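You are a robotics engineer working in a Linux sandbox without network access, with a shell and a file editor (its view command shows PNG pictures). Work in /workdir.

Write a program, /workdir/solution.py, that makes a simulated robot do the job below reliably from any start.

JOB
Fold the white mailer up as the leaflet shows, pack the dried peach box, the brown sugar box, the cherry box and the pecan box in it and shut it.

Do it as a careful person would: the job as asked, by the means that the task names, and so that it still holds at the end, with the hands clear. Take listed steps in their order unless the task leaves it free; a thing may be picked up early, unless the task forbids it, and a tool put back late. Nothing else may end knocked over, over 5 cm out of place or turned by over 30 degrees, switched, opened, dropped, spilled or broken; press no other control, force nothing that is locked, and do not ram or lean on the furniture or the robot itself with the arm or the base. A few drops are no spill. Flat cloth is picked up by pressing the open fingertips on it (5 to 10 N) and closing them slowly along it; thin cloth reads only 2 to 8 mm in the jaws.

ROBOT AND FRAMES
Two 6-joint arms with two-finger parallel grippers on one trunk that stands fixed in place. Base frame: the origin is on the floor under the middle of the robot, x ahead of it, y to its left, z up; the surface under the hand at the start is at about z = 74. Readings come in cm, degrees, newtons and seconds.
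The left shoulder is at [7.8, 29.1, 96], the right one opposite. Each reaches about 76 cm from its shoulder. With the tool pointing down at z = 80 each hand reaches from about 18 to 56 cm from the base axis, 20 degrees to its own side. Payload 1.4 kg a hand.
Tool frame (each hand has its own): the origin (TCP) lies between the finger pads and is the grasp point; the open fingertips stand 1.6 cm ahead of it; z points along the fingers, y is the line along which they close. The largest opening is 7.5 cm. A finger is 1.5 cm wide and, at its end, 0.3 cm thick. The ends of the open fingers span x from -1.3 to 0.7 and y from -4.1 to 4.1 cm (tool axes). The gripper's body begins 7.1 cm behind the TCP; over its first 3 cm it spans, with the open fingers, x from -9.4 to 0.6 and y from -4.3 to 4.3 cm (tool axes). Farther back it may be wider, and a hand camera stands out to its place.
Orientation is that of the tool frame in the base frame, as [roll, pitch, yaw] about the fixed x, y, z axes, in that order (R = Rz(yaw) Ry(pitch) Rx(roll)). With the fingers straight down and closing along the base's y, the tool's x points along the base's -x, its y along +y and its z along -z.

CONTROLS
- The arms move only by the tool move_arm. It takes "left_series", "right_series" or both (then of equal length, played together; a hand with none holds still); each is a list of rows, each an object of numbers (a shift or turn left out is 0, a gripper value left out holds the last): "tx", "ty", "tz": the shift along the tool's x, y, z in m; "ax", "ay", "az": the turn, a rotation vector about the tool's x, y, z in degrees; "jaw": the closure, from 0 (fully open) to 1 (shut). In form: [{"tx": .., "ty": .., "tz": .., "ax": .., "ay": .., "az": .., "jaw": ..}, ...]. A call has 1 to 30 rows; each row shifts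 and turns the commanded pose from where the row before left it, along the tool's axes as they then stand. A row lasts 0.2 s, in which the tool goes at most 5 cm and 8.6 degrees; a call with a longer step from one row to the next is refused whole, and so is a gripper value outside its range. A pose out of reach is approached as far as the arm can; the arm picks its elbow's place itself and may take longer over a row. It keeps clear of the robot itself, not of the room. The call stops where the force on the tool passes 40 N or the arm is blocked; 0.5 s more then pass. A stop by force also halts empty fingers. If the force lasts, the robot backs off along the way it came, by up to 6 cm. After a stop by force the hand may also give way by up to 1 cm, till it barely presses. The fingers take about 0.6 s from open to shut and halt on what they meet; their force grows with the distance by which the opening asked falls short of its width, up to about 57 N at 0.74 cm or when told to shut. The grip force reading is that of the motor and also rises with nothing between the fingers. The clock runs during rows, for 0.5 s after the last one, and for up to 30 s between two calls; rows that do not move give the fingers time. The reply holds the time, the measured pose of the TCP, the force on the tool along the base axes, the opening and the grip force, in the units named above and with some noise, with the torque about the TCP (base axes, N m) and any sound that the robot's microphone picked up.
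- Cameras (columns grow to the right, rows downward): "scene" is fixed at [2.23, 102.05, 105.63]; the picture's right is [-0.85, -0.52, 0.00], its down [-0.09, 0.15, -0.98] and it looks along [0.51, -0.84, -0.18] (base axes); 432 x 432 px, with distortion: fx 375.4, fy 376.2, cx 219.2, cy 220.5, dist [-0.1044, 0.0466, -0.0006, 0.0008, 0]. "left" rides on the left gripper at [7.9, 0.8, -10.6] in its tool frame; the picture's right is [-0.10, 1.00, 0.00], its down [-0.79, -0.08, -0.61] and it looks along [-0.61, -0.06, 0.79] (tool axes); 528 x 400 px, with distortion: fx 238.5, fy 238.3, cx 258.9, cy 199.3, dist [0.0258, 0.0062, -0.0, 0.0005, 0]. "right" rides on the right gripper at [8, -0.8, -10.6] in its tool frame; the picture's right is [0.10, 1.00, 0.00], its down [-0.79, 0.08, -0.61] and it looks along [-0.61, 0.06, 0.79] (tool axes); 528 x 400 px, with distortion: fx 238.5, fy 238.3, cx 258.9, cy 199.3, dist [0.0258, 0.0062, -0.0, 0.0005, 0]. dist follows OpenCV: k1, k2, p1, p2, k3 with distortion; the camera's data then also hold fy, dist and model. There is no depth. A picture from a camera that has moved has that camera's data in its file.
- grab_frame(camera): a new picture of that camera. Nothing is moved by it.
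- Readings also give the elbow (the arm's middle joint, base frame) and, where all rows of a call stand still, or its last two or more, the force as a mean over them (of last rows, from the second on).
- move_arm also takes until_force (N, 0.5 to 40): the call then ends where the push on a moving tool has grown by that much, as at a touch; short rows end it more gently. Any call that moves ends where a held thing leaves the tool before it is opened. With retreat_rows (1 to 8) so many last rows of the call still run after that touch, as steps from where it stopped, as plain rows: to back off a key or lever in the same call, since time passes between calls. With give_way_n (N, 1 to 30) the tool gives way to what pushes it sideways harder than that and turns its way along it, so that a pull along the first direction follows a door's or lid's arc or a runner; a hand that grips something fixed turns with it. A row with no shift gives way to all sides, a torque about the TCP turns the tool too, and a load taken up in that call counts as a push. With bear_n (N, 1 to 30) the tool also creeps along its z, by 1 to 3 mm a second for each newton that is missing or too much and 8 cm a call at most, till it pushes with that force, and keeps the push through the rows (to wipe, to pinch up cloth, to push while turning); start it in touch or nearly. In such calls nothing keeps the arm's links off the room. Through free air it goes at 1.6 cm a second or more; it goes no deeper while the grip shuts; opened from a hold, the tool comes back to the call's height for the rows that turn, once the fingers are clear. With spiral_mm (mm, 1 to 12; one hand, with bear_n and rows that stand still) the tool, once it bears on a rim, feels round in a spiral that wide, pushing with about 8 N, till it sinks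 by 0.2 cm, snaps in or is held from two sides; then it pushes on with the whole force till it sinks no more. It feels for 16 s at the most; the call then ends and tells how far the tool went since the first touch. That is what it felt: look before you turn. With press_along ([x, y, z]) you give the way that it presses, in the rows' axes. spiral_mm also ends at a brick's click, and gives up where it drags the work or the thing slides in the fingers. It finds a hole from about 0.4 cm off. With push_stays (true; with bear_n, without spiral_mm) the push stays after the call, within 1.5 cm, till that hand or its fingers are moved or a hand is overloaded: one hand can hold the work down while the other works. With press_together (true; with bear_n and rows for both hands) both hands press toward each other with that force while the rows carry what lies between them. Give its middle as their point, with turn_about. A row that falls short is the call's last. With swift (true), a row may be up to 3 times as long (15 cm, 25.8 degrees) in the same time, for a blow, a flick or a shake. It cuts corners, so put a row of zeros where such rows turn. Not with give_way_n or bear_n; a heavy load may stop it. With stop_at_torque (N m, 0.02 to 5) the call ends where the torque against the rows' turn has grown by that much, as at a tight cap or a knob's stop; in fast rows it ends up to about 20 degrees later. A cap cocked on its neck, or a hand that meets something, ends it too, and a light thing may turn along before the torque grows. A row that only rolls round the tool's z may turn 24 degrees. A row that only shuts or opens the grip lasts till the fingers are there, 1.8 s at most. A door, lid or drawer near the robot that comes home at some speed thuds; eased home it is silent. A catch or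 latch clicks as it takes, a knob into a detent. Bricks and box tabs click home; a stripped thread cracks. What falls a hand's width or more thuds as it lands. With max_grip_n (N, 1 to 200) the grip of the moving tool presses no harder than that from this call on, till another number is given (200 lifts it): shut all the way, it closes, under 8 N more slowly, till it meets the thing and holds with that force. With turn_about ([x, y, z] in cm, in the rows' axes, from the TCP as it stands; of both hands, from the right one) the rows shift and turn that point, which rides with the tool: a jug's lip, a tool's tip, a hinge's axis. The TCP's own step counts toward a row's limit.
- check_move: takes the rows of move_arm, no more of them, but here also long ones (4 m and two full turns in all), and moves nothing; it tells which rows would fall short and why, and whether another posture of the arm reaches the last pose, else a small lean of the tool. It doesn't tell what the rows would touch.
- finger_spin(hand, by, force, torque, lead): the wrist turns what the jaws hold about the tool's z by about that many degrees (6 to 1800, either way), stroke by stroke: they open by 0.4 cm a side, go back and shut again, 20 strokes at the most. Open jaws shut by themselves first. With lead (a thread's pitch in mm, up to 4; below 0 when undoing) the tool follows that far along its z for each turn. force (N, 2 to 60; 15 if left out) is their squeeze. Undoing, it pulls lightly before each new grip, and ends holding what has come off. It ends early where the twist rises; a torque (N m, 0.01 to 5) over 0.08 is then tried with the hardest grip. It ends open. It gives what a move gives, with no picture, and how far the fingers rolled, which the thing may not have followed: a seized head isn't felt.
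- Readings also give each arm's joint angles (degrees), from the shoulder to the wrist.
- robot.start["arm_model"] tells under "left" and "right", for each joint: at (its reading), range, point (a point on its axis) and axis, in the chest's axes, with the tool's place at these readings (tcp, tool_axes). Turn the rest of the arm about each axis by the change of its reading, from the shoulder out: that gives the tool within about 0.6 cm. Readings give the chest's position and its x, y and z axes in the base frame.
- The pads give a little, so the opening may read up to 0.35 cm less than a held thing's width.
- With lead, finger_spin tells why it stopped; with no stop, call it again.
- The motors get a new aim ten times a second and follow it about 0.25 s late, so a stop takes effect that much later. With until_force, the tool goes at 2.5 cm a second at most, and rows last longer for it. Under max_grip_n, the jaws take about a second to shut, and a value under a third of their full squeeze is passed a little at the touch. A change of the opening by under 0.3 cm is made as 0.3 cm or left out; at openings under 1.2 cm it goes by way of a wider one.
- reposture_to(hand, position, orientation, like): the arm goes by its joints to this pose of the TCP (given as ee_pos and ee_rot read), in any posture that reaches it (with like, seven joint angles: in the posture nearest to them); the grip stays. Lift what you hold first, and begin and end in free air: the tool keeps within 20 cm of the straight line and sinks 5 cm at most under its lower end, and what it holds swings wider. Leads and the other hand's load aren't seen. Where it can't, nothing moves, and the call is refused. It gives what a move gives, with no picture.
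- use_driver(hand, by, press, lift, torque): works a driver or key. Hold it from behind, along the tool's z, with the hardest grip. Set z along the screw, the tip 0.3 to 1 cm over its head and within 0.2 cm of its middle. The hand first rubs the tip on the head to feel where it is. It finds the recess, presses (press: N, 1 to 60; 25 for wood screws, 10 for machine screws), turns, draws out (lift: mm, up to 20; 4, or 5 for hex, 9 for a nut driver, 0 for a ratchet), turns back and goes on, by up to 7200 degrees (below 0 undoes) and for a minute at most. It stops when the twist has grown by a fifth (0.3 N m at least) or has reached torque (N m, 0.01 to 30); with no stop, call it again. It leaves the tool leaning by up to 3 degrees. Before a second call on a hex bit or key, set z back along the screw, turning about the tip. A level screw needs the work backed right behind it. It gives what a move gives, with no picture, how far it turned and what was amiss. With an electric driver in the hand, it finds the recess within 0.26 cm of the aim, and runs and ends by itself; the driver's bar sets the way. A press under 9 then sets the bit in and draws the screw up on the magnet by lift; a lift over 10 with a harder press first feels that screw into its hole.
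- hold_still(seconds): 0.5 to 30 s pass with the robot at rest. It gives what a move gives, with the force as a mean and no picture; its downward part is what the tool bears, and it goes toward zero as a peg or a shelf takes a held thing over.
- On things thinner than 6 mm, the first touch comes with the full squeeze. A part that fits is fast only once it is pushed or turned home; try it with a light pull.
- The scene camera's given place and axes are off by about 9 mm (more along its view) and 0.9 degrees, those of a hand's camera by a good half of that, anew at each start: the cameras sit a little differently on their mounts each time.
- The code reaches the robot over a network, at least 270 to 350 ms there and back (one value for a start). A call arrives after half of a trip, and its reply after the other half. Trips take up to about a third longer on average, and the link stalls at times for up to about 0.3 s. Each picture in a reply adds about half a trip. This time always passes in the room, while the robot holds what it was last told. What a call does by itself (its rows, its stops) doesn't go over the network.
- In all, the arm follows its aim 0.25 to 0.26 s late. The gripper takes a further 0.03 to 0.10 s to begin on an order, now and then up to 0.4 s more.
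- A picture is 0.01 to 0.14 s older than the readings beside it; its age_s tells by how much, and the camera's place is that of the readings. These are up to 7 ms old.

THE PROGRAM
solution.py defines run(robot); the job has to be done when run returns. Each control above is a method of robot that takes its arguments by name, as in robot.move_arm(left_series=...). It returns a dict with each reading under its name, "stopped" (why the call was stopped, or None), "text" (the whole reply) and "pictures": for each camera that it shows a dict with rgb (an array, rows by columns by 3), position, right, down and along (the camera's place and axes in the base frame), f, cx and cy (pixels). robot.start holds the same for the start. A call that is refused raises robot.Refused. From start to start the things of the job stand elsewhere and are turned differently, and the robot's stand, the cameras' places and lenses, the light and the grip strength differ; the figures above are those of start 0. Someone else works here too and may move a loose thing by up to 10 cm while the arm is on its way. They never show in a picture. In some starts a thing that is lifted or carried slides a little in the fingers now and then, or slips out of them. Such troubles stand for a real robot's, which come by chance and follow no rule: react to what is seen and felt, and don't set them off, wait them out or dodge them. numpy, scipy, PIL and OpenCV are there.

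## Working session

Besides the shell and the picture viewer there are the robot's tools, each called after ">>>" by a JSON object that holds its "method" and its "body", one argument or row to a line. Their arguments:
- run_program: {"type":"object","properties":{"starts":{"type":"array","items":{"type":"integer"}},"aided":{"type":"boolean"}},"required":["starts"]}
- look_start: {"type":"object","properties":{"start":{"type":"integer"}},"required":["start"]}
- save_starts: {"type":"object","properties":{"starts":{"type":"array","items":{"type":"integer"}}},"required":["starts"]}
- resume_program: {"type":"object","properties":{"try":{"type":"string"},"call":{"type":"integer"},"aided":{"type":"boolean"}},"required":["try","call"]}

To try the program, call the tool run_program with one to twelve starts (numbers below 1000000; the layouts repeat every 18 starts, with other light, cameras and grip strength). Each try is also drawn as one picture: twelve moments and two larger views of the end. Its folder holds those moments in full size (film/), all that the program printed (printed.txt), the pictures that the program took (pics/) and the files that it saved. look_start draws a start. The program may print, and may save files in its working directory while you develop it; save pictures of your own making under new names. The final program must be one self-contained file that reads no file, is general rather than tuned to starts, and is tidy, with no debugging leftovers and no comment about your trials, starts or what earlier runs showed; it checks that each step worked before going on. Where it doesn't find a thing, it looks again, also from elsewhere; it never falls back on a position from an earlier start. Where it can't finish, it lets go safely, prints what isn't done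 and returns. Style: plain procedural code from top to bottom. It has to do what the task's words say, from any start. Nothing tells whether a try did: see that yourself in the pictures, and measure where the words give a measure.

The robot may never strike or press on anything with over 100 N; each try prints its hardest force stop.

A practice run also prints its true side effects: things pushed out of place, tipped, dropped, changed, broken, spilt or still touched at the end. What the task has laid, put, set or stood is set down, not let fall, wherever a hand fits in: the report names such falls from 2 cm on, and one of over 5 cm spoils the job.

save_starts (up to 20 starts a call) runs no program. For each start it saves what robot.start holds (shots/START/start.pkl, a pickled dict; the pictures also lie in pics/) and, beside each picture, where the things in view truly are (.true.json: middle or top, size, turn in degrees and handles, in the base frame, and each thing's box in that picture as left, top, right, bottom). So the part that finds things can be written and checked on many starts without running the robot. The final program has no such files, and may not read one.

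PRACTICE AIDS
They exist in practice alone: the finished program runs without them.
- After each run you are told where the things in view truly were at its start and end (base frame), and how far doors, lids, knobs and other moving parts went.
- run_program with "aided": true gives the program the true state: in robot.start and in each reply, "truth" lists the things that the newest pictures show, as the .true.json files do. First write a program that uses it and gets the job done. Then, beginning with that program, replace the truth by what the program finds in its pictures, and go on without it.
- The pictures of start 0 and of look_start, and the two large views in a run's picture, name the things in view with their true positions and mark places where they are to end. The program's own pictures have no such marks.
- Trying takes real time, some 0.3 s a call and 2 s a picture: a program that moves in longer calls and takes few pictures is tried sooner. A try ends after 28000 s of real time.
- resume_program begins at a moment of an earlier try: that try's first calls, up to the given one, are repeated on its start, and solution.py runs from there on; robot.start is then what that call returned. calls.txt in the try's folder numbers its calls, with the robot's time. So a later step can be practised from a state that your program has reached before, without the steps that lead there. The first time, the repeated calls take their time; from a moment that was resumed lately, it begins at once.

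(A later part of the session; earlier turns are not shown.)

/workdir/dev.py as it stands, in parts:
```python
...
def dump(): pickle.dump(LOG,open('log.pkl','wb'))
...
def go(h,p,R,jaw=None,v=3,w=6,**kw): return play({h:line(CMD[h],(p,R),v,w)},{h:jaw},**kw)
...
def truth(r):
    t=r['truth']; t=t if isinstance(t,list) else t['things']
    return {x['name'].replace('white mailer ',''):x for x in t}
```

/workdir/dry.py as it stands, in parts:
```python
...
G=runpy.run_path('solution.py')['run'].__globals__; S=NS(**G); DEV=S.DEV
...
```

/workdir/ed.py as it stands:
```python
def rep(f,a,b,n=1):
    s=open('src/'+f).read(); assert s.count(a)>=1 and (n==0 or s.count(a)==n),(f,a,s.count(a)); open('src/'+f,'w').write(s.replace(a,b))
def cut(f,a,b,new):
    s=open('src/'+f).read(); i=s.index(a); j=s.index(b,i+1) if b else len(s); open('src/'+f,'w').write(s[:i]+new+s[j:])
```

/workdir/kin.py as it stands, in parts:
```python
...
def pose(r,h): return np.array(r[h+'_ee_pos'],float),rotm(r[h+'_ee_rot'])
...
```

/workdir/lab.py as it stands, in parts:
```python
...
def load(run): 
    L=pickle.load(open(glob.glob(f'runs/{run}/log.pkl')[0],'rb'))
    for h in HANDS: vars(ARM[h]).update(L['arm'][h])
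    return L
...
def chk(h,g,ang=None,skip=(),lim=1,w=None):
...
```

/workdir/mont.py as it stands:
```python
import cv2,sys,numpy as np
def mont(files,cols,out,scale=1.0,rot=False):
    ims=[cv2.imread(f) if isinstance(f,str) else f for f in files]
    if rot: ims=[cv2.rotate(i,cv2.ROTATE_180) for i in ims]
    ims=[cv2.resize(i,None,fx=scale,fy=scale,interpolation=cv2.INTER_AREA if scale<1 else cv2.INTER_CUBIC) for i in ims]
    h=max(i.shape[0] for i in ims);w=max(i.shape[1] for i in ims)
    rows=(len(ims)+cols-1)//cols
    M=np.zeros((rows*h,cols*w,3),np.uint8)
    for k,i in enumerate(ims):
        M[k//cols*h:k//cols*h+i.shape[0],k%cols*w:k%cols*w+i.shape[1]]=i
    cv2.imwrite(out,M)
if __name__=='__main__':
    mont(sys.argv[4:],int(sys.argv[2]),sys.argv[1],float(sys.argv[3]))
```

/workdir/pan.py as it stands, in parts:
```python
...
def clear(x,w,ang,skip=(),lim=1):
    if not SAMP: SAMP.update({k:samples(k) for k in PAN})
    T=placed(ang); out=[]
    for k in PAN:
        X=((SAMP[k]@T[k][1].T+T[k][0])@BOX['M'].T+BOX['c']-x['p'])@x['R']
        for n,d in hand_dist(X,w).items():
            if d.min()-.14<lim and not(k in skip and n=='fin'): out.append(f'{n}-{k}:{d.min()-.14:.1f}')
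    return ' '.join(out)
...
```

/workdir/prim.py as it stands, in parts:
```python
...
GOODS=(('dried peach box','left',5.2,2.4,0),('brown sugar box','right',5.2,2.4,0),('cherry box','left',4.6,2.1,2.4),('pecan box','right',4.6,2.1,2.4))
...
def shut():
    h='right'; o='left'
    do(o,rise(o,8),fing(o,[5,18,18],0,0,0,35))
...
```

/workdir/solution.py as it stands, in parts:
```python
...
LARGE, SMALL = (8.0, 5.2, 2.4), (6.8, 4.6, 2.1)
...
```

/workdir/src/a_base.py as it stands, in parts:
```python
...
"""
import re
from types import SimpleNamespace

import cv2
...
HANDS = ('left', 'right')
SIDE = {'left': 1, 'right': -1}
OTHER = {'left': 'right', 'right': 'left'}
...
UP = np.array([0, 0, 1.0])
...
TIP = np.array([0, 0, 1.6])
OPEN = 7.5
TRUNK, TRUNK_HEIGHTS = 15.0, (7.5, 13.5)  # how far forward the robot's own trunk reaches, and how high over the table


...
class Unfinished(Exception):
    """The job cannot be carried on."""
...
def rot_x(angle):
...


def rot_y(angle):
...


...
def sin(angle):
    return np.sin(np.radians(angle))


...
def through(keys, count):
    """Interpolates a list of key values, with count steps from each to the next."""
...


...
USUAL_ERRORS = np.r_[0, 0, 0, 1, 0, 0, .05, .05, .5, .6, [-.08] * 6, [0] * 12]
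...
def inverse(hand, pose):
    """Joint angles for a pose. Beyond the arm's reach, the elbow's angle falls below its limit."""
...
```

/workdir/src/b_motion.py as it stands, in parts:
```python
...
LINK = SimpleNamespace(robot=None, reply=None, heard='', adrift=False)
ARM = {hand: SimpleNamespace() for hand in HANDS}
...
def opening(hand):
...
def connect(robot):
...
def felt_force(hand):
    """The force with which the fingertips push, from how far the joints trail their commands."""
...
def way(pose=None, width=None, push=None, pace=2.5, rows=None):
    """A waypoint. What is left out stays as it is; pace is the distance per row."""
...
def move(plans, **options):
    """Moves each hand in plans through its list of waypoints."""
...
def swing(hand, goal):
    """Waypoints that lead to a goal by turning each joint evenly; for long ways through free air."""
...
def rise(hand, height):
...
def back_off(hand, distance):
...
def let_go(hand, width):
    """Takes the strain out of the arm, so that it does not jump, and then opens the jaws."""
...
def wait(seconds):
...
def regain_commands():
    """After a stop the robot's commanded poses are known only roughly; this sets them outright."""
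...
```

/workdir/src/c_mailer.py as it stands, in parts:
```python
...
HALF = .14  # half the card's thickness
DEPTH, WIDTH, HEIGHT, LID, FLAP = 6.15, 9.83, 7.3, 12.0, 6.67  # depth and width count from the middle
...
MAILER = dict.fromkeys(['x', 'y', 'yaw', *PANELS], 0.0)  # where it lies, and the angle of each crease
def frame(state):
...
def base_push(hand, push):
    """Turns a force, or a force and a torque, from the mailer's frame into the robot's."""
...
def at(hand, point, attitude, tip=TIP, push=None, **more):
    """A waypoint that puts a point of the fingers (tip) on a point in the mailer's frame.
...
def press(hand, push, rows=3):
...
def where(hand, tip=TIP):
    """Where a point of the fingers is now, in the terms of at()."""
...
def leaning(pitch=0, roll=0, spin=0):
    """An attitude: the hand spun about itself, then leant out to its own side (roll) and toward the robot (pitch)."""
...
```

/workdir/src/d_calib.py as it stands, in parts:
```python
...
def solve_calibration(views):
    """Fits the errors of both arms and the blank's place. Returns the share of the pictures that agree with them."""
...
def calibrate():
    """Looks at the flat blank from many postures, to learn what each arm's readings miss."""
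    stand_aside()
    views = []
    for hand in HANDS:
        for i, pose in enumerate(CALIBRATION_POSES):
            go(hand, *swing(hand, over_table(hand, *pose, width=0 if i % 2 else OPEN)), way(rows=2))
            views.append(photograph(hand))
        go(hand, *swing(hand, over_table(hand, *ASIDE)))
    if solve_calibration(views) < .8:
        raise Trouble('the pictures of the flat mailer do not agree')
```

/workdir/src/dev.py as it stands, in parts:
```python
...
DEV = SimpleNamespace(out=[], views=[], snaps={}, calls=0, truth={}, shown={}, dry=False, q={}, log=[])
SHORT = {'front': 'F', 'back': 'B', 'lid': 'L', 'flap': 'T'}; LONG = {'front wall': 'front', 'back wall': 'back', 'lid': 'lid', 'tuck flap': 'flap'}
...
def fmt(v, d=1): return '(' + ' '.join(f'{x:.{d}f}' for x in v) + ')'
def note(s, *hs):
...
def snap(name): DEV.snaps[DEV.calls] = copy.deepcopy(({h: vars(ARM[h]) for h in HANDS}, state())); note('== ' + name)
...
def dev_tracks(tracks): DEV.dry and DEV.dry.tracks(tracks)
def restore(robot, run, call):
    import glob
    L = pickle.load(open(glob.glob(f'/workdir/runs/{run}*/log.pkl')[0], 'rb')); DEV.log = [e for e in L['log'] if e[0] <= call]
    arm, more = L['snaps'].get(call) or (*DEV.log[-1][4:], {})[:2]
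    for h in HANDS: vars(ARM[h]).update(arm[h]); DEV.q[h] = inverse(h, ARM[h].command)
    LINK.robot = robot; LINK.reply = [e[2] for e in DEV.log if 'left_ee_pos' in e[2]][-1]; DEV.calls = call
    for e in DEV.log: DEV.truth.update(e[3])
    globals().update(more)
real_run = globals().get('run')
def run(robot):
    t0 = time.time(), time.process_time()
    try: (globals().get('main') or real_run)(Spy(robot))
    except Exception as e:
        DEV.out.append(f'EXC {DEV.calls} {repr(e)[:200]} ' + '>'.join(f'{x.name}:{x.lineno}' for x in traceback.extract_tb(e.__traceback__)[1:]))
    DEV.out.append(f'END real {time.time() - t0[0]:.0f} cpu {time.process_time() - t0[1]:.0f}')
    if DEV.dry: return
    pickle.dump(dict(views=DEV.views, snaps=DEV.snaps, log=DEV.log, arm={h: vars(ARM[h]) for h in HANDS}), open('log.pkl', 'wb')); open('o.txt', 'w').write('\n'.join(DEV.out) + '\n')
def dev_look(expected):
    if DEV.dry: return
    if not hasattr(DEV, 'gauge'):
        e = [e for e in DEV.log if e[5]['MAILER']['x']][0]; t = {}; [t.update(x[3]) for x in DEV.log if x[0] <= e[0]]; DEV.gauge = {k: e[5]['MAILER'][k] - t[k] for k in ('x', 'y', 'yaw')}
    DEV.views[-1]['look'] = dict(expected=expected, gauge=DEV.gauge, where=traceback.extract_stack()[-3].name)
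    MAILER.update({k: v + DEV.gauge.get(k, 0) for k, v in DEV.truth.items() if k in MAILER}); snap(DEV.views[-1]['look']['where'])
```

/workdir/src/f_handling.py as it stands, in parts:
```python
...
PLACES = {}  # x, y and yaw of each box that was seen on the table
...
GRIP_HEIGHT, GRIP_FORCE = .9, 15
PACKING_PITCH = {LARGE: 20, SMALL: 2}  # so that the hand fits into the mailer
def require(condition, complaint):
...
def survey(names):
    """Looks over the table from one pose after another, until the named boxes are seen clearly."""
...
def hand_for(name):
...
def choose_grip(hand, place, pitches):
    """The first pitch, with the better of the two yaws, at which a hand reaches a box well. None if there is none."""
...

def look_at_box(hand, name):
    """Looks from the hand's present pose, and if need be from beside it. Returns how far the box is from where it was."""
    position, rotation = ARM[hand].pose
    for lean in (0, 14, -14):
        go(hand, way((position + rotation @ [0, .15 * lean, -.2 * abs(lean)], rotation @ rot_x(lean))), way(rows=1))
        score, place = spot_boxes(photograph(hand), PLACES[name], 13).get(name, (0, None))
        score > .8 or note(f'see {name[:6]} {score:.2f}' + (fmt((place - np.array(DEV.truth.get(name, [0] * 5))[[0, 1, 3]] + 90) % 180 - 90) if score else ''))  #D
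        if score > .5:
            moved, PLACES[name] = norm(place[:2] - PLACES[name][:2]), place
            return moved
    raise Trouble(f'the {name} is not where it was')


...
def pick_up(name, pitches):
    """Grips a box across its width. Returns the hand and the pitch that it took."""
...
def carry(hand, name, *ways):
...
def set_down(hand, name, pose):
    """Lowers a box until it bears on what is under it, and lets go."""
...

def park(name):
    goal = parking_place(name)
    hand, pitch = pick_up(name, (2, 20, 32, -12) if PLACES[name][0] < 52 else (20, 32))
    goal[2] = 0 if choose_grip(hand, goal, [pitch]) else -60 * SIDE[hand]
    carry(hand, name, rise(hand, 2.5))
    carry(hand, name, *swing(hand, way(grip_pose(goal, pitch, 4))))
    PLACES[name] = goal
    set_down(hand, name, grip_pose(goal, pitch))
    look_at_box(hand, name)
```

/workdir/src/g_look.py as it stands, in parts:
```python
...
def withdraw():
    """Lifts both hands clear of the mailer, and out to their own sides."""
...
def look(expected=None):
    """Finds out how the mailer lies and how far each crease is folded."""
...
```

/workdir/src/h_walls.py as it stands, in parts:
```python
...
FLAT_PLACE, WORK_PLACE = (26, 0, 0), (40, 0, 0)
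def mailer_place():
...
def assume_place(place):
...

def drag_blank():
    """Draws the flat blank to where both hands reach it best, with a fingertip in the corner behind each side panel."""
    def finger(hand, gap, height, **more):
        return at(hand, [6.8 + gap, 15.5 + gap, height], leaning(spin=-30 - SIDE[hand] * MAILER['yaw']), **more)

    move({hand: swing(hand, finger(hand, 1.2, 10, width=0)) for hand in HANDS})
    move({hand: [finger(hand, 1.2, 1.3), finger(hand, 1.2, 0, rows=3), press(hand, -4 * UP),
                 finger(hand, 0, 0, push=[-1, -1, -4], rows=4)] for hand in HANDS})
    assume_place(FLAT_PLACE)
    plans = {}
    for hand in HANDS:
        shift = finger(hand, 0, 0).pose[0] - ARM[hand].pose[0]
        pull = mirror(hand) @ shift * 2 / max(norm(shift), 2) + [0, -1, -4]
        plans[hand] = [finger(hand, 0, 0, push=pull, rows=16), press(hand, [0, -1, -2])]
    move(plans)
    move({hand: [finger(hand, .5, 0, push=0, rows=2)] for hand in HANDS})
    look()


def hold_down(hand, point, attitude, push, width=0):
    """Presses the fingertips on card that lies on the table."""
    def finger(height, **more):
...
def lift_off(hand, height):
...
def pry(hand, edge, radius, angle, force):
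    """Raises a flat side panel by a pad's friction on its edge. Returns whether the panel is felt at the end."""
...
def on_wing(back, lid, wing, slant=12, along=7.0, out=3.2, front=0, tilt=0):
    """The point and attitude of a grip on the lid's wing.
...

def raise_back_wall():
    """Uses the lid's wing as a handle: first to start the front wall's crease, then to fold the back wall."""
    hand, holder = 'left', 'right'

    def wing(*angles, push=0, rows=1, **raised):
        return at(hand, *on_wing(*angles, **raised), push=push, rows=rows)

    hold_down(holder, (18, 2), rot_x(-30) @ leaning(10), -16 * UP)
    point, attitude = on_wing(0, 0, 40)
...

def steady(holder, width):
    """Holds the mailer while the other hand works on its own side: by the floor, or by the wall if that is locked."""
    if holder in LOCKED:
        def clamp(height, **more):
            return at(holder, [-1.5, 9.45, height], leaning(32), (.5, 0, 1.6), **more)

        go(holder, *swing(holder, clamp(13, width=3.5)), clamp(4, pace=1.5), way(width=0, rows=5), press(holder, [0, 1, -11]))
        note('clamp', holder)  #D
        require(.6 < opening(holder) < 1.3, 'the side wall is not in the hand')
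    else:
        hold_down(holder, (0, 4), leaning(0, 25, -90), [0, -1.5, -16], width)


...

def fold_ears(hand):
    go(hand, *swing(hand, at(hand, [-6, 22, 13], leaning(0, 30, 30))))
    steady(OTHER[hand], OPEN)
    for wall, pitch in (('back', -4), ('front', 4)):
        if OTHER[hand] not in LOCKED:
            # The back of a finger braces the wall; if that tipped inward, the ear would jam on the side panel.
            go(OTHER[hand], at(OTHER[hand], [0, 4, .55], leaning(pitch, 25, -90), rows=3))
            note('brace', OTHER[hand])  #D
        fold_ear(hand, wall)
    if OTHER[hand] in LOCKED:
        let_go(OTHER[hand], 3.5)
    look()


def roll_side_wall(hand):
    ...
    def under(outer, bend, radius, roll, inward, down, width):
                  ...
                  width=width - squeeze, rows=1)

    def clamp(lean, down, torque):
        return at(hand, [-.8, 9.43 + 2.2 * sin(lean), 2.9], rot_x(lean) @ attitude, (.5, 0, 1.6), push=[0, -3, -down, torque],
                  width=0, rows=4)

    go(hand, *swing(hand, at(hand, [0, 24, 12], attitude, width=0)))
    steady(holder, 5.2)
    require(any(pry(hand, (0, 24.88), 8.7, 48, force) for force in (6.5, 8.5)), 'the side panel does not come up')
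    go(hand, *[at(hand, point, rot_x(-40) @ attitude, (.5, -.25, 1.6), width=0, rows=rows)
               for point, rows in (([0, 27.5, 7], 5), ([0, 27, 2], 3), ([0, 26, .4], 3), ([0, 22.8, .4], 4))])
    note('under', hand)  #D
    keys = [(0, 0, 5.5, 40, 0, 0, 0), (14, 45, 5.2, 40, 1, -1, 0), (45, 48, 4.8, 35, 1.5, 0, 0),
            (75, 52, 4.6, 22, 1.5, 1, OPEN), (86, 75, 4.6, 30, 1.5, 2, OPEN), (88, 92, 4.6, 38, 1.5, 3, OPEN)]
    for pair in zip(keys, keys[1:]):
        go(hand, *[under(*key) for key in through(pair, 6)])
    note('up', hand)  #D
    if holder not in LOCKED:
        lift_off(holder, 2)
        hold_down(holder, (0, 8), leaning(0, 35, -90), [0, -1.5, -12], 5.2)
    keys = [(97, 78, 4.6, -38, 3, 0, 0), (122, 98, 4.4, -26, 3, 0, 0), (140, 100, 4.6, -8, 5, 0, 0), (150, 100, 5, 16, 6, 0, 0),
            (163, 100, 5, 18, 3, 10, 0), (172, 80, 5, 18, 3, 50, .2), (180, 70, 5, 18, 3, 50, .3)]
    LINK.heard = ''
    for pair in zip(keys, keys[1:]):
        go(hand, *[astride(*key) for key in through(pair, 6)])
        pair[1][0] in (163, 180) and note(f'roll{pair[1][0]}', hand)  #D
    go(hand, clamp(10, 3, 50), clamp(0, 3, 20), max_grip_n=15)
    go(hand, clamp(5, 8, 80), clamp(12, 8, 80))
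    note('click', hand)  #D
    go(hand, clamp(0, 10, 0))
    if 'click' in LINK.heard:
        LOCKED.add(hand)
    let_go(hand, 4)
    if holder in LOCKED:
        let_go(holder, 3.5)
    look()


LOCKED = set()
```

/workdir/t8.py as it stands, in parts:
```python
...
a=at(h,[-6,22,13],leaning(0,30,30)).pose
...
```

```bash
cd /workdir; python3 - <<'E'
from ed import *
# ---- back wall
cut('h_walls.py',"def raise_back_wall():","def steady(",'''def start_front_wall(hand, holder):
    """Takes the lid's wing as a handle, and lifts the blank against its pinned front wall. Keeps hold of the wing."""
    def wing(*angles, push=0, rows=1, **raised):
        return at(hand, *on_wing(*angles, **raised), push=push, rows=rows)

    hold_down(holder, (18, 2), rot_x(-30) @ leaning(10), -16 * UP)
    point, attitude = on_wing(0, 0, 40)
    for force in (7, 9):
        go(hand, *swing(hand, at(hand, [20, 15, 8], leaning(13, 8))))
        if MAILER[hand + ' wing'] > 16 or pry(hand, (20.3, 15.1), 6.45, 45, force):
            break
    go(hand, at(hand, point + [0, 5, 4], attitude, width=5), at(hand, point + [0, 4, .6], attitude),
       at(hand, point + [0, 0, .6], attitude, rows=4), at(hand, point, attitude, width=0, rows=5))
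    note('grip', hand)  #D
    require(opening(hand) > .08, "the lid's wing is not in the hand")

    pin = leaning(0, 30, -90)
    lift_off(holder, 6)
    go(holder, at(holder, [-3, 8, 11], pin))
    go(hand, *[wing(0, 0, 40, tilt=tilt) for tilt in range(2, 15, 2)])
    ways = []
    for *place, tilt in np.linspace([*mailer_place(), 14], [*WORK_PLACE, 32], 14):
        assume_place(place)
        ways.append(wing(0, 0, 40, tilt=tilt))
    go(hand, *ways)
    go(holder, at(holder, [-9.3, 0, 6], pin))
    move({holder: [at(holder, [-9.3, 0, 2.8], pin, rows=3), at(holder, [-9, 0, .3], pin, push=-5 * UP, rows=6),
                   press(holder, -14 * UP, 5)],
          hand: [way(rows=3), wing(0, 0, 40, front=38, rows=6)]})
    go(hand, *[wing(3, 0, 40, front=a, push=rot_y(-a) @ UP) for a in range(40, 77, 4)])
    go(hand, *[wing(0, 0, 40, front=a) for a in range(72, 31, -5)])

    pin = leaning(15, 30, -90)
    lift_off(holder, 6)
    go(holder, at(holder, [-4, 0, 5], pin), at(holder, [-3, 0, 2.8], pin, rows=3))
    move({holder: [at(holder, [-3, 0, .3], pin, push=-7 * UP, rows=8), press(holder, [3, 0, -19], 5)],
          hand: [wing(*key, front=front) for *key, front in through([(0, 0, 40, 32), (48, 4, 34, 0)], 10)]})
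    MAILER.update({'front': 29, 'back': 48, 'lid': 4, hand + ' wing': 34})


def raise_back_wall():
    """Folds the back wall far over by the lid's wing, so that it springs back to upright with the lid wide open."""
    hand, holder = 'left', 'right'

    def lead(keys):
        go(hand, *[at(hand, *on_wing(*key[:3]), push=[key[3], 0, key[4], 0, key[5], 0], rows=1) for key in through(keys, 5)])

    if MAILER['back'] < 25:
        achieve('draw the blank close', blank_is_close, drag_blank)
        start_front_wall(hand, holder)
    else:
        hold_down(holder, (-3, 0), leaning(15, 30, -90), [3, 0, -19])
        angles = MAILER['back'], MAILER['lid'], MAILER[hand + ' wing']
        go(hand, *swing(hand, at(hand, *on_wing(*angles, out=11), width=4)))
        go(hand, at(hand, *on_wing(*angles), pace=1.5), way(width=0, rows=5))
        require(opening(hand) > .08, "the lid's wing is not in the hand")
    note('floor', hand, holder)  #D
    # The angles of back wall, lid and wing, the forward and upward push, and the torque.
    keys = [(62, -6, 28, -5, 1.5, 45), (85, -26, 22, -7.5, -2, 65), (112, -50, 20, -7.5, -5, 65)]
    lead([(MAILER['back'], MAILER['lid'], MAILER[hand + ' wing'], 0, 0, 0),
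          *[key for key in keys[:-1] if key[0] > MAILER['back']], keys[-1]])
    for _ in range(3):
        # The lid's crease resists being bent backward, and then gives all at once.
        note('break', hand)  #D
        if where(hand)[0] < on_wing(*keys[-1][:3])[0][0] - .3:
            break
        go(hand, way(push=ARM[hand].push * 1.2, rows=4))
    lead([keys[-1], (135, -68, 20, -3, -9, 35), (150, -80, 20, -1.5, -13, 12), (166, -93, 20, -1, -17, -5)])
    note('over', hand)  #D
    wait(20)
    lead([(166, -93, 20, -1, -17, -5), (125, -62, 22, 0, -2, 0), (96, -52, 25, 0, 0, 0)])
    let_go(hand, 4)
    go(hand, at(hand, *on_wing(96, -52, 25, out=9)))
    go(hand, at(hand, [2, 22, 14], leaning(0, 40, -40)))
    lift_off(holder, 3)
    look({'back': 89, 'lid': -45, hand + ' wing': 22, 'left back ear': -45, 'right back ear': -45})


def raise_front_wall():
    """Pushes the front wall far over, so that it springs back to upright."""
    hand, holder, tip, start = 'left', 'right', (.3, .25, 1.6), MAILER['front']

    def against(angle, force, radius=5.7, rows=1):
        return at(hand, [-DEPTH, 5, HALF] + rot_y(angle) @ [-radius, 0, -HALF], leaning(np.clip(110 - angle, 0, 18), 40, -90),
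                  tip, push=rot_y(angle - 6) @ UP * force, rows=rows)

    go(hand, at(hand, [-13, 10, 11], leaning(0, 30, -90), width=0))
    hold_down(holder, (2.2, 4.5), leaning(2, 42, -90), [-2.5, 0, -18])
    note('held', holder)  #D
    go(hand, against(start - 4, 0, 8.5, None), against(start - 9, 0, 7), against(start, 1, 6.3),
       *[against(a, 3.5) for a in np.arange(start + 10, 136, 8)])
    note('135', hand, holder)  #D
    go(hand, *[against(a, (a - 120) / 3.3) for a in range(138, 167, 4)], way(rows=2))
    note('over', hand)  #D
    wait(1.5)
    go(hand, against(158, 8), against(152, 4), against(145, 2), *[against(a, 0) for a in range(135, 70, -8)],
       at(hand, [-10, 8, 11], leaning(0, 30, -90), tip))
    lift_off(holder, 3)
    look({'front': 89, 'left front ear': -35, 'right front ear': -35})


''')
rep('h_walls.py','''    for wall, pitch in (('back', -4), ('front', 4)):
''','''    for wall, pitch in (('back', -3), ('front', 1)):
        if ear_is_in(hand, wall):
            continue
''')
rep('h_walls.py','''        let_go(OTHER[hand], 3.5)
    look()''','''        let_go(OTHER[hand], 3.5)
    look({hand + ' front ear': 88, hand + ' back ear': 90})''')
rep('h_walls.py',"def fold_ears(hand):",'''def ear_is_in(hand, wall):
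    return MAILER[f'{hand} {wall} ear'] > 68


def fold_ears(hand):''')
rep('h_walls.py',"def drag_blank():",'''def blank_is_close():
    return (abs(mailer_place() - FLAT_PLACE) < [2, 2.5, 5]).all()


def drag_blank():''')
cut('h_walls.py',"    require(any(pry(","    note('up'",'''    keys = [(0, 0, 5.5, 40, 0, 0, 0), (14, 45, 5.2, 40, 1, -1, 0), (45, 48, 4.8, 35, 1.5, 0, 0),
            (75, 52, 4.6, 22, 1.5, 1, OPEN), (86, 75, 4.6, 30, 1.5, 2, OPEN), (88, 92, 4.6, 38, 1.5, 3, OPEN)]
    bend = MAILER[hand + ' top'] + MAILER[hand + ' inner']
    if bend > 60 and MAILER[hand + ' outer'] > 25:
        # A wall that has sprung open again is pushed upright by the outer finger.
        (position, rotation), outward = under(*keys[-1]).pose, base_push(hand, [0, 1, 0])[:3]
        go(hand, *[way((position + out * outward + up * UP, rotation), OPEN, pace=1.5) for out, up in ((11, 6), (9, 0), (5, 0))],
           way((position, rotation), pace=.7))
    else:
        require(bend + MAILER[hand + ' outer'] > 14 or any(pry(hand, (0, 24.88), 8.7, 48, force) for force in (6.5, 8.5)),
                'the side panel does not come up')
        go(hand, *[at(hand, point, rot_x(-40) @ attitude, (.5, -.25, 1.6), width=0, rows=rows)
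                   for point, rows in (([0, 27.5, 7], 5), ([0, 27, 2], 3), ([0, 26, .4], 3), ([0, 22.8, .4], 4))])
        note('under', hand)  #D
        for pair in zip(keys, keys[1:]):
            go(hand, *[under(*key) for key in through(pair, 6)])
''')
cut('h_walls.py',"    if 'click' in LINK.heard:",None,'''    clicked = 'click' in LINK.heard
    let_go(hand, 4)
    if wall_is_locked(holder):
        let_go(holder, 3.5)
    look({hand + ' outer': 90, hand + ' top': 80, hand + ' inner': 100} if clicked else
         {hand + ' outer': 52, hand + ' top': 40, hand + ' inner': 68})


''')
rep('h_walls.py',"def steady(holder, width):",'''def wall_is_locked(hand):
    """A side wall whose tabs are not in their slots springs far open."""
    return MAILER[hand + ' outer'] > 80 and MAILER[hand + ' top'] + MAILER[hand + ' inner'] > 160


def steady(holder, width):''')
rep('h_walls.py',"if holder in LOCKED:","if wall_is_locked(holder):")
rep('h_walls.py',"if holder not in LOCKED:","if not wall_is_locked(holder):")
rep('h_walls.py',"if OTHER[hand] not in LOCKED:","if not wall_is_locked(OTHER[hand]):")
rep('h_walls.py',"if OTHER[hand] in LOCKED:","if wall_is_locked(OTHER[hand]):")
# ---- boxes
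rep('f_handling.py',"def look_at_box(hand, name):","def look_at_box(hand, name, base=0.0):")
rep('f_handling.py',"PLACES[name], 13).get(","PLACES[name], 13, base).get(")
rep('f_handling.py',"def park(name):\n    goal","def park(name):\n    goal")
E
cat > src/i_pack.py <<'E'
# ---------------------------------------------------------------- packing

def in_mailer(name):
    """Where a box is in the mailer's frame."""
    origin, axes = frame(MAILER)
    return (PLACES[name][:2] - origin[:2]) @ axes[:2, :2]


def is_packed(name):
    return (abs(in_mailer(name)) < [DEPTH - 1.5, WIDTH - 2]).all()


def pack(name):
    """Lays a large box on the mailer's floor, or a small one on a large one, on the side that is still free."""
    def slot(lift):
        return at(hand, [.5 * (size == LARGE), 3.3 * side * SIDE[hand], base + GRIP_HEIGHT + lift], leaning(pitch), pace=2)

    size = GOODS[name][0]
    base = 2 * HALF + (LARGE[2] if size == SMALL else 0)
    if choose_grip(hand_for(name), PLACES[name], [PACKING_PITCH[size]]) is None:
        park(name)
    hand, pitch = pick_up(name, [PACKING_PITCH[size]])
    taken = [np.sign(in_mailer(each)[1]) for each in GOODS if GOODS[each][0] == size and is_packed(each)]
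    side = -taken[0] if taken else SIDE[hand]
    carry(hand, name, rise(hand, 1.5))
    carry(hand, name, *swing(hand, at(hand, [-2, 22, 4], leaning(pitch))))
    carry(hand, name, at(hand, [-1.5, 19, 11], leaning(pitch)), slot(10 - base))
    PLACES[name] = np.array([*(slot(0).pose[0] + slot(0).pose[1] @ TIP)[:2], MAILER['yaw']])
    set_down(hand, name, slot(0).pose)
    look_at_box(hand, name, base)
    note('put ' + fmt(in_mailer(name)) + fmt(DEV.truth.get(name, [])))  #D
    look()


E
cat > src/j_lid.py <<'E'
# ---------------------------------------------------------------- shutting the lid

WING_PLACE = (31, 0, 0)


def on_lid(lid, along, aside=0, flap=0, out=0):
    """A point on the outside of the lid, or out on its flap."""
    return [DEPTH, aside, HEIGHT + HALF] + rot_y(-90 - lid) @ [along, 0, 0] + rot_y(-90 - lid - flap) @ [out, 0, -HALF]


def fingertip(hand, point, pitch=0, roll=35, finger=0, width=0, **more):
    """A waypoint for the far (1) or near (-1) fingertip of a hand that reaches in from its side."""
    return at(hand, point, leaning(pitch, roll, -90), (0, finger * width / 2, 1.6), width=width, **more)


def is_ready_for_wings():
    return (abs(mailer_place() - WING_PLACE) < [1.5, 2, 5]).all()


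def shift_mailer():
    """Takes the open mailer by both side walls and slides it to where the hands can turn its lid."""
    def wall(hand, height, **more):
        return at(hand, [-1, 9.45, height], leaning(5), **more)

    move({hand: swing(hand, wall(hand, 13, width=3.5)) for hand in HANDS})
    move({hand: [wall(hand, 5.5, pace=1.5), way(width=0, rows=5)] for hand in HANDS}, max_grip_n=GRIP_FORCE)
    note('walls', *HANDS)  #D
    require(all(.6 < opening(hand) < 1.3 for hand in HANDS), 'the side walls are not in the hands')
    assume_place(WING_PLACE)
    move({hand: [wall(hand, 5.8, rows=12), wall(hand, 5.5, rows=2)] for hand in HANDS})
    for hand in HANDS:
        let_go(hand, 3)
    look()


def wings_are_in():
    return MAILER['lid'] > 35 and min(MAILER['left wing'], MAILER['right wing']) > 75


def fold_wings():
    """Folds both wings square, and brings the lid down by them until they are between the side walls."""
    def wing(hand, lid, angle, out=4.2, beside=0.0, deeper=0.0, lift=0.0, **more):
        point, attitude = on_wing(90, lid, angle, 48, 6.8, out)
        return at(hand, point + attitude @ [0, beside, deeper] + lift * UP, attitude, **more)

    achieve('slide the mailer close', is_ready_for_wings, shift_mailer)
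    lid, place = MAILER['lid'] + MAILER['back'] - 90, mailer_place()
    beside = {hand: 3.4 * np.tan(np.radians(38 - MAILER[hand + ' wing'])) for hand in HANDS}
    move({hand: swing(hand, at(hand, [2, 22, 18], leaning(5), width=OPEN)) for hand in HANDS})
    move({hand: [wing(hand, lid, 38, 8, beside[hand], 2), wing(hand, lid, 38, 4.2, beside[hand], pace=1),
                 way(width=2.5, rows=2), wing(hand, lid, 38, width=0, rows=4), way(rows=2)] for hand in HANDS})
    note('grip', *HANDS)  #D
    require(all(opening(hand) > .08 for hand in HANDS), "the lid's wings are not in the hands")
    # The angles of lid and wings, how far the mailer is slid away and lifted, and the torque.
    keys = [(lid, 38, 0, 0, 0), (-30, 90, 2.5, .8, -3), (0, 91, 7, 1, -8), (20, 91, 11, 1, -11), (39, 91, 13, .5, -12)]
    for pair in zip(keys, keys[1:]):
        plans = {hand: [] for hand in HANDS}
        for lid, angle, away, lift, torque in through(pair, 10):
            assume_place(place + [away, 0, 0])
            for hand in HANDS:
                plans[hand].append(wing(hand, lid, angle, lift=lift, push=[.5, 0, .7, 0, torque], rows=1))
        move(plans)
        pair[1][0] in (0, 39) and note('wings', *HANDS)  #D

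    let_go('right', 2)
    go('right', back_off('right', 4), at('right', [-5, 16, 14], leaning(65)), at('right', [-3, 20, 20], leaning(30)))
    go('right', fingertip('right', [0, 16, 27], 0, 35, 1, 5.5), fingertip('right', [1.5, 3, 25], 0, 35, 1, OPEN),
       fingertip('right', on_lid(33, 11.3, 3) + [1, 0, 2], 0, 25, 1, OPEN),
       fingertip('right', on_lid(36, 11.3, 3), 0, 25, 1, 5, push=[-1, 0, -2], rows=3))
    note('on', 'right')  #D
    let_go('left', 2)
    go('left', back_off('left', 4), at('left', [-5, 16, 14], leaning(65)), at('left', [-7, 26, 22], leaning(20)))
    ways = []
    for *place, lid in np.linspace([*mailer_place(), 38], [*WORK_PLACE, 50], 12):
        assume_place(place)
        ways.append(fingertip('right', on_lid(lid, 11.3, 3), 0, 25, 1, 7.4 * sin(lid) + .7, push=[-1, 0, -4], rows=1))
    go('right', *ways)
    go('right', *[fingertip('right', on_lid(lid, 11.3, 3), 0, 25, 1, OPEN, push=-5 * UP, rows=1) for lid in range(53, 78, 4)])
    note('down', 'right')  #D
    lift_off('right', 9)
    look({'lid': 58, 'left wing': 88, 'right wing': 88})


def crease_flap():
    """Holds the lid down and bends its flap over the front wall."""
    hand, holder = 'right', 'left'

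    def on_flap(angle, force, radius=5.3, **more):
        return fingertip(hand, [-DEPTH, 0, 7.6] + rot_y(-angle) @ [-radius, 0, 0], 5 + .3 * angle,
                         push=-force * rot_y(-angle) @ UP, **more)

    move({holder: [fingertip(holder, [3.5, 14, 19]), fingertip(holder, [3.5, 2, 11])], hand: [fingertip(hand, [-10.5, 1, 20], 5)]})
    go(holder, fingertip(holder, [3.5, 1, 7.8], push=-12 * UP, rows=6))
    note('hold', holder)  #D
    go(hand, on_flap(-8, 3, pace=1.5))
    go(hand, *[on_flap(angle, 6, rows=1) for angle in range(5, 51, 5)])
    note('bent', hand)  #D
    wait(3)
    go(hand, *[on_flap(angle, 0, rows=1) for angle in range(45, 10, -10)], on_flap(0, 0, 9))
    lift_off(holder, 4)
    look({'lid': 71, 'flap': 27})


def flap_is_in():
    return MAILER['lid'] > 59 and MAILER['flap'] > 75


def tuck_flap():
    """Folds the flap under the lid, and leads its edge in behind the front wall. The other hand backs the mailer."""
    hand, holder, lid, flap = 'right', 'left', MAILER['lid'], MAILER['flap']

    def on_edge(lid, flap, force, **more):
        return at(hand, on_lid(lid, LID, -.5, flap, FLAP), leaning(20, 35, -90), (0, .73, -.2), width=0, push=[force], **more)

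    def on_face(lid, flap, force, width, **more):
        return fingertip(hand, on_lid(lid, LID, -.5, flap, 4.2), 38, 35, -1, width, push=-force * rot_y(90 - lid - flap) @ UP, **more)

    def lead(waypoint, keys):
        for pair in zip(keys, keys[1:]):
            move({hand: [waypoint(*key, rows=1) for key in through(pair, 6)], holder: [press(holder, [-pair[1][2]], 6)]})
            note(f'{pair[1]}', hand)  #D

    move({holder: [fingertip(holder, [9, -.5, 14]), fingertip(holder, [8.3, -.5, 5]), fingertip(holder, [7.3, -.5, 5], rows=3)],
          hand: [fingertip(hand, [-15, 8, 18], 20)]})
    if lid > 56:
        go(hand, fingertip(hand, [-15, -.5, 9], 20), on_edge(lid, flap, 0, pace=1))
        lead(on_edge, [(lid, flap, 0), (64, max(55, flap + 10), 2), (58, 80, 2), (54, 100, 2), (52, 112, 2)])
        wait(2)
        lead(on_edge, [(52, 112, 2), (50, 50, 0)])
    go(hand, fingertip(hand, [-14, 0, 15], 30), on_face(50, 35, 0, 6))
    note('ready', hand)  #D
    lead(on_face, [(50, 35, 0, 6), (50, 65, 0, 6), (50, 90, 1, 6), (50, 115, 3, 6), (58, 115, 3, 4.5), (68, 107, 2, 4.5)])
    move({hand: [on_face(68, 100, 0, 6, rows=4), fingertip(hand, [-9, 0, 12], 38, 35, -1, OPEN)], holder: [press(holder, 0, 4)]})
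    go(holder, fingertip(holder, [8.3, -.5, 6]))
    look({'lid': 64, 'flap': 100})


def lid_is_shut():
    return MAILER['lid'] + MAILER['back'] > 176 and flap_is_in() and wings_are_in()


def press_lid():
    go('right', fingertip('right', [-3.5, 1, 18], 5, 25), fingertip('right', [-3.5, 1, 14], 5, 25),
       fingertip('right', [-4.5, 1, 7.7], 5, 25, push=-8 * UP, pace=1))
    note('press', 'right')  #D
    lift_off('right', 8)
    look({'lid': 90, 'flap': 88})


E
cat > src/k_job.py <<'E'
# ---------------------------------------------------------------- the job

def free_hands():
    """Sets down a box that is still held, lets go of everything and takes the hands clear."""
    for hand, arm in ARM.items():
        while arm.width == 0 and opening(hand) > 4 and where(hand)[2] > GRIP_HEIGHT + .3 and felt_force(hand)[2] > -4:
            go(hand, rise(hand, -.7))
        let_go(hand, min(opening(hand) + 2.5, OPEN) if opening(hand) > .08 else 0)
        go(hand, back_off(hand, 3))
    withdraw()
    regain_commands()


def achieve(goal, is_done, step, *arguments, look_again=look):
    """Repeats a step until what is seen shows that it has worked."""
    for _ in range(TRIES):
        if is_done(*arguments):
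            return
        try:
            step(*arguments)
        except (Trouble, LINK.robot.Refused) as trouble:
            print(f'While trying to {goal}: {trouble}')
            note(f'TROUBLE {trouble}'[:70] + ' ' + '>'.join(f'{x.name}:{x.lineno}' for x in traceback.extract_tb(trouble.__traceback__)[1:4]))  #D
            free_hands()
            look_again()
    if not is_done(*arguments):
        raise Unfinished(f'failed to {goal}')


def make_room():
    achieve('find the flat mailer', lambda: MAILER['x'] > 0, calibrate, look_again=stand_aside)
    achieve('find the boxes', lambda: len(PLACES) == len(GOODS), lambda: survey(GOODS), look_again=stand_aside)
    for name in sorted(GOODS, key=lambda each: PLACES[each][0]):
        achieve(f'set the {name} aside', is_parked, park, name, look_again=lambda: survey([name]))
    snap('parked')  #D


def fold_mailer():
    achieve('raise the back wall', lambda: MAILER['back'] > 83, raise_back_wall)
    achieve('raise the front wall', lambda: MAILER['front'] > 85 or ear_is_in('left', 'front'), raise_front_wall)
    for hand in HANDS:
        if not wall_is_locked(hand):  #D
            achieve(f'fold the {hand} ears in', lambda side: ear_is_in(side, 'front') and ear_is_in(side, 'back'), fold_ears, hand)
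        achieve(f'lock the {hand} wall', wall_is_locked, roll_side_wall, hand)


def pack_boxes():
    for name in GOODS:
        achieve(f'pack the {name}', is_packed, pack, name, look_again=lambda: (look(), survey([name])))


def shut_mailer():
    achieve('fold the wings in', wings_are_in, fold_wings)
    achieve('crease the flap', lambda: MAILER['flap'] > 17, crease_flap)
    achieve('tuck the flap in', flap_is_in, tuck_flap)
    achieve('press the lid shut', lid_is_shut, press_lid)


def run(robot):
    connect(robot)
    stages = [('clear the room for folding', make_room), ('fold the mailer', fold_mailer),
              ('pack the boxes', pack_boxes), ('shut the mailer', shut_mailer)]
    for i, (_, stage) in enumerate(stages):
        try:
            stage()
        except (Unfinished, Trouble, robot.Refused) as reason:
            print(f'Stopped: {reason}. Not done: ' + ', '.join(goal for goal, _ in stages[i:]) + '.')
            note(f'UNFINISHED {reason}')  #D
            with suppress(Trouble, robot.Refused):
                free_hands()
            return
    print('The mailer is folded, packed and shut.')
    note('DONE')  #D
E
python3 - <<'E'
import os; os.chdir('/workdir')
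from ed import *
rep('a_base.py',"import re\n","import re\nfrom contextlib import suppress\n")
rep('a_base.py',"OPEN = 7.5\n","OPEN = 7.5\nTRIES = 3\n")
rep('d_calib.py','''    if solve_calibration(views) < .8:
''','''    if solve_calibration(views) < .8:
        MAILER.update(x=0, y=0, yaw=0)
        for arm in ARM.values():
            arm.errors = USUAL_ERRORS
''')
cut('dev.py',"def restore(","real_run =",'''def restore(robot):
    import glob
    key = lambda r: (list(r.get('left_ee_pos', [])), list(r.get('right_ee_pos', [])))
    for f in sorted(glob.glob('/workdir/runs/*/calls.pkl'))[::-1]:
        L = pickle.load(open(f, 'rb')); m = [e[0] for e in L['log'] if abs(e[2].get('t', -9) - robot.start['t']) < .3 and np.abs(np.subtract(key(e[2]), key(robot.start))).max() < .06] if L['cam'] == L['cam'] else []
        if m: break
    call = m[0]; DEV.log = [e for e in L['log'] if e[0] <= call]
    later = [c for c in L['snaps'] if c >= call and all(e[1] == 'grab_frame' for e in L['log'] if call < e[0] <= c)]
    arm, more = L['snaps'][later[0]] if later else DEV.log[-1][4:]
    for h in HANDS: vars(ARM[h]).update(arm[h]); DEV.q[h] = inverse(h, ARM[h].command)
    LINK.robot = robot; LINK.reply = [e[2] for e in DEV.log if 'left_ee_pos' in e[2]][-1]; DEV.calls = call
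    for e in DEV.log: DEV.truth.update(e[3])
    globals().update(more); note('from ' + f.split('/')[-2])
''')
rep('dev.py',"; open('o.txt', 'w')","; pickle.dump(dict(snaps=DEV.snaps, log=DEV.log, cam=0), open('calls.pkl', 'wb')); open('o.txt', 'w')")
cut('dev.py',"def dev_look(",None,'''def dev_look(expected):
    if DEV.dry: return
    if not hasattr(DEV, 'gauge'):
        e = [e for e in DEV.log if e[5]['MAILER']['x']][0]; t = {}; [t.update(x[3]) for x in DEV.log if x[0] <= e[0]]; DEV.gauge = {k: e[5]['MAILER'][k] - t.get(k, 0) for k in ('x', 'y', 'yaw')}
    w = traceback.extract_stack()[-3].name; DEV.views[-1]['look'] = dict(expected=expected, gauge=DEV.gauge, where=w); T = DEV.truth
    if DEV.fresh:
        d = [MAILER[k] - T[k] - DEV.gauge[k] for k in ('x', 'y', 'yaw')]
        bad = ([fmt(d)] if abs(np.array(d) / [.45, .45, 1.5]).max() > 1 else []) + [f'{a}{MAILER[k] - T.get(k, 0):+.0f}' for k, a in SHORT.items() if a[1:] not in ('t', 'I') and abs(MAILER[k] - T.get(k, 0)) > (2.5 if a in 'FBL' else 5 if a == 'T' else 9)]
        if bad: w += ' [look ' + ' '.join(bad) + ']'
    else: DEV.truth.update(MAILER, z=74.1)
    snap(w)
''')
E
cat > x0.py <<'E'
E
sed -i "s/^G\['achieve'\].*/G['achieve']=lambda g,d,s,*a,**k:s(*a); G['fit_mailer']=lambda v,e:e/" dry.py
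sh mk.sh x0.py | grep -v FAR; python3 - <<'E'
import pickle
L=pickle.load(open('/workdir/runs/084_start1/log.pkl','rb'))
for e in L['log'][113:119]: print(e[0],e[1],list(e[2])[:6],e[2].get('t'),len(e[3]))
E
ls -la runs/084_start1
```

```text
The mailer is folded, packed and shut.
SLAB make_room:1636>park:912>set_down:882 1.0 right 6
ARMS shut_mailer:1657>tuck_flap:1585>lead:1573 0.4 4
END real 10 cpu 10 334
114 grab_frame ['stopped', 'text', 'taken'] None 18
115 grab_frame ['stopped', 'text', 'taken'] None 18
116 move_arm ['stopped', 'text', 't', 'left_ee_pos', 'left_ee_rot', 'left_wrist_force'] 242.6 18
117 grab_frame ['stopped', 'text', 'taken'] None 18
118 grab_frame ['stopped', 'text', 'taken'] None 18
119 move_arm ['stopped', 'text', 't', 'left_ee_pos', 'left_ee_rot', 'left_wrist_force'] 250.6 18
total 41680
drwxr-xr-x  4 agent agent     4096 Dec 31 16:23 .
drwxr-xr-x 99 agent agent     4096 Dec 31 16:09 ..
-rw-r--r--  1 agent agent     5841 Jan  1  1970 calls.txt
drwxr-xr-x  2 agent agent     4096 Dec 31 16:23 film
-rw-r--r--  1 agent agent  1090301 Jan  1  1970 film.png
-rw-r--r--  1 agent agent 41492093 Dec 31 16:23 log.pkl
-rw-r--r--  1 agent agent     2725 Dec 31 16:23 o.txt
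drwxr-xr-x  2 agent agent     4096 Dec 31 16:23 pics
-rw-r--r--  1 agent agent        0 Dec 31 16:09 printed.txt
-rw-r--r--  1 agent agent    63749 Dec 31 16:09 solution.py
```

```bash
cd /workdir; df -h . | tail -1; du -sh runs; cat > q.py <<'E'
from lab import *
MAILER.update(x=40)
for p in (0,-5,-10):
  for r in (35,42):
    print(p,r,chk('left',fingertip('left',[7.3,-.5,5],p,r),dict(F=90,B=90,L=50,T=100,lW=90,rW=90,lO=90,rO=90,lt=80,lI=100,rt=80,rI=100,lfe=90,lbe=90,rfe=90,rbe=90)))
E
python3 q.py
```

```text
/dev/vda        252G  3.0G   79G   4% /
1.5G	runs
0 35 [ 30  49  78  34  60 -55] m48 z8.4 fin-B:-0.2 fin-L:-0.2 body-L:0.7
0 42 [ 28  47  84  26  54 -55] m42 z6.5 fin-B:-0.3 fin-L:-0.3 body-L:0.2
-5 35 [ 29  53  69  43  58 -55] m45 z8.2 fin-B:-0.0 fin-L:0.0
-5 42 [ 27  51  77  34  51 -55] m39 z6.3 fin-B:-0.1 fin-L:-0.1 body-L:0.8
-10 35 [ 28  59  60  52  55 -56] m36 z8.0 fin-B:0.2 fin-L:0.2
-10 42 [ 26  55  68  43  49 -55] m37 z6.1 fin-B:0.1 fin-L:0.1
```

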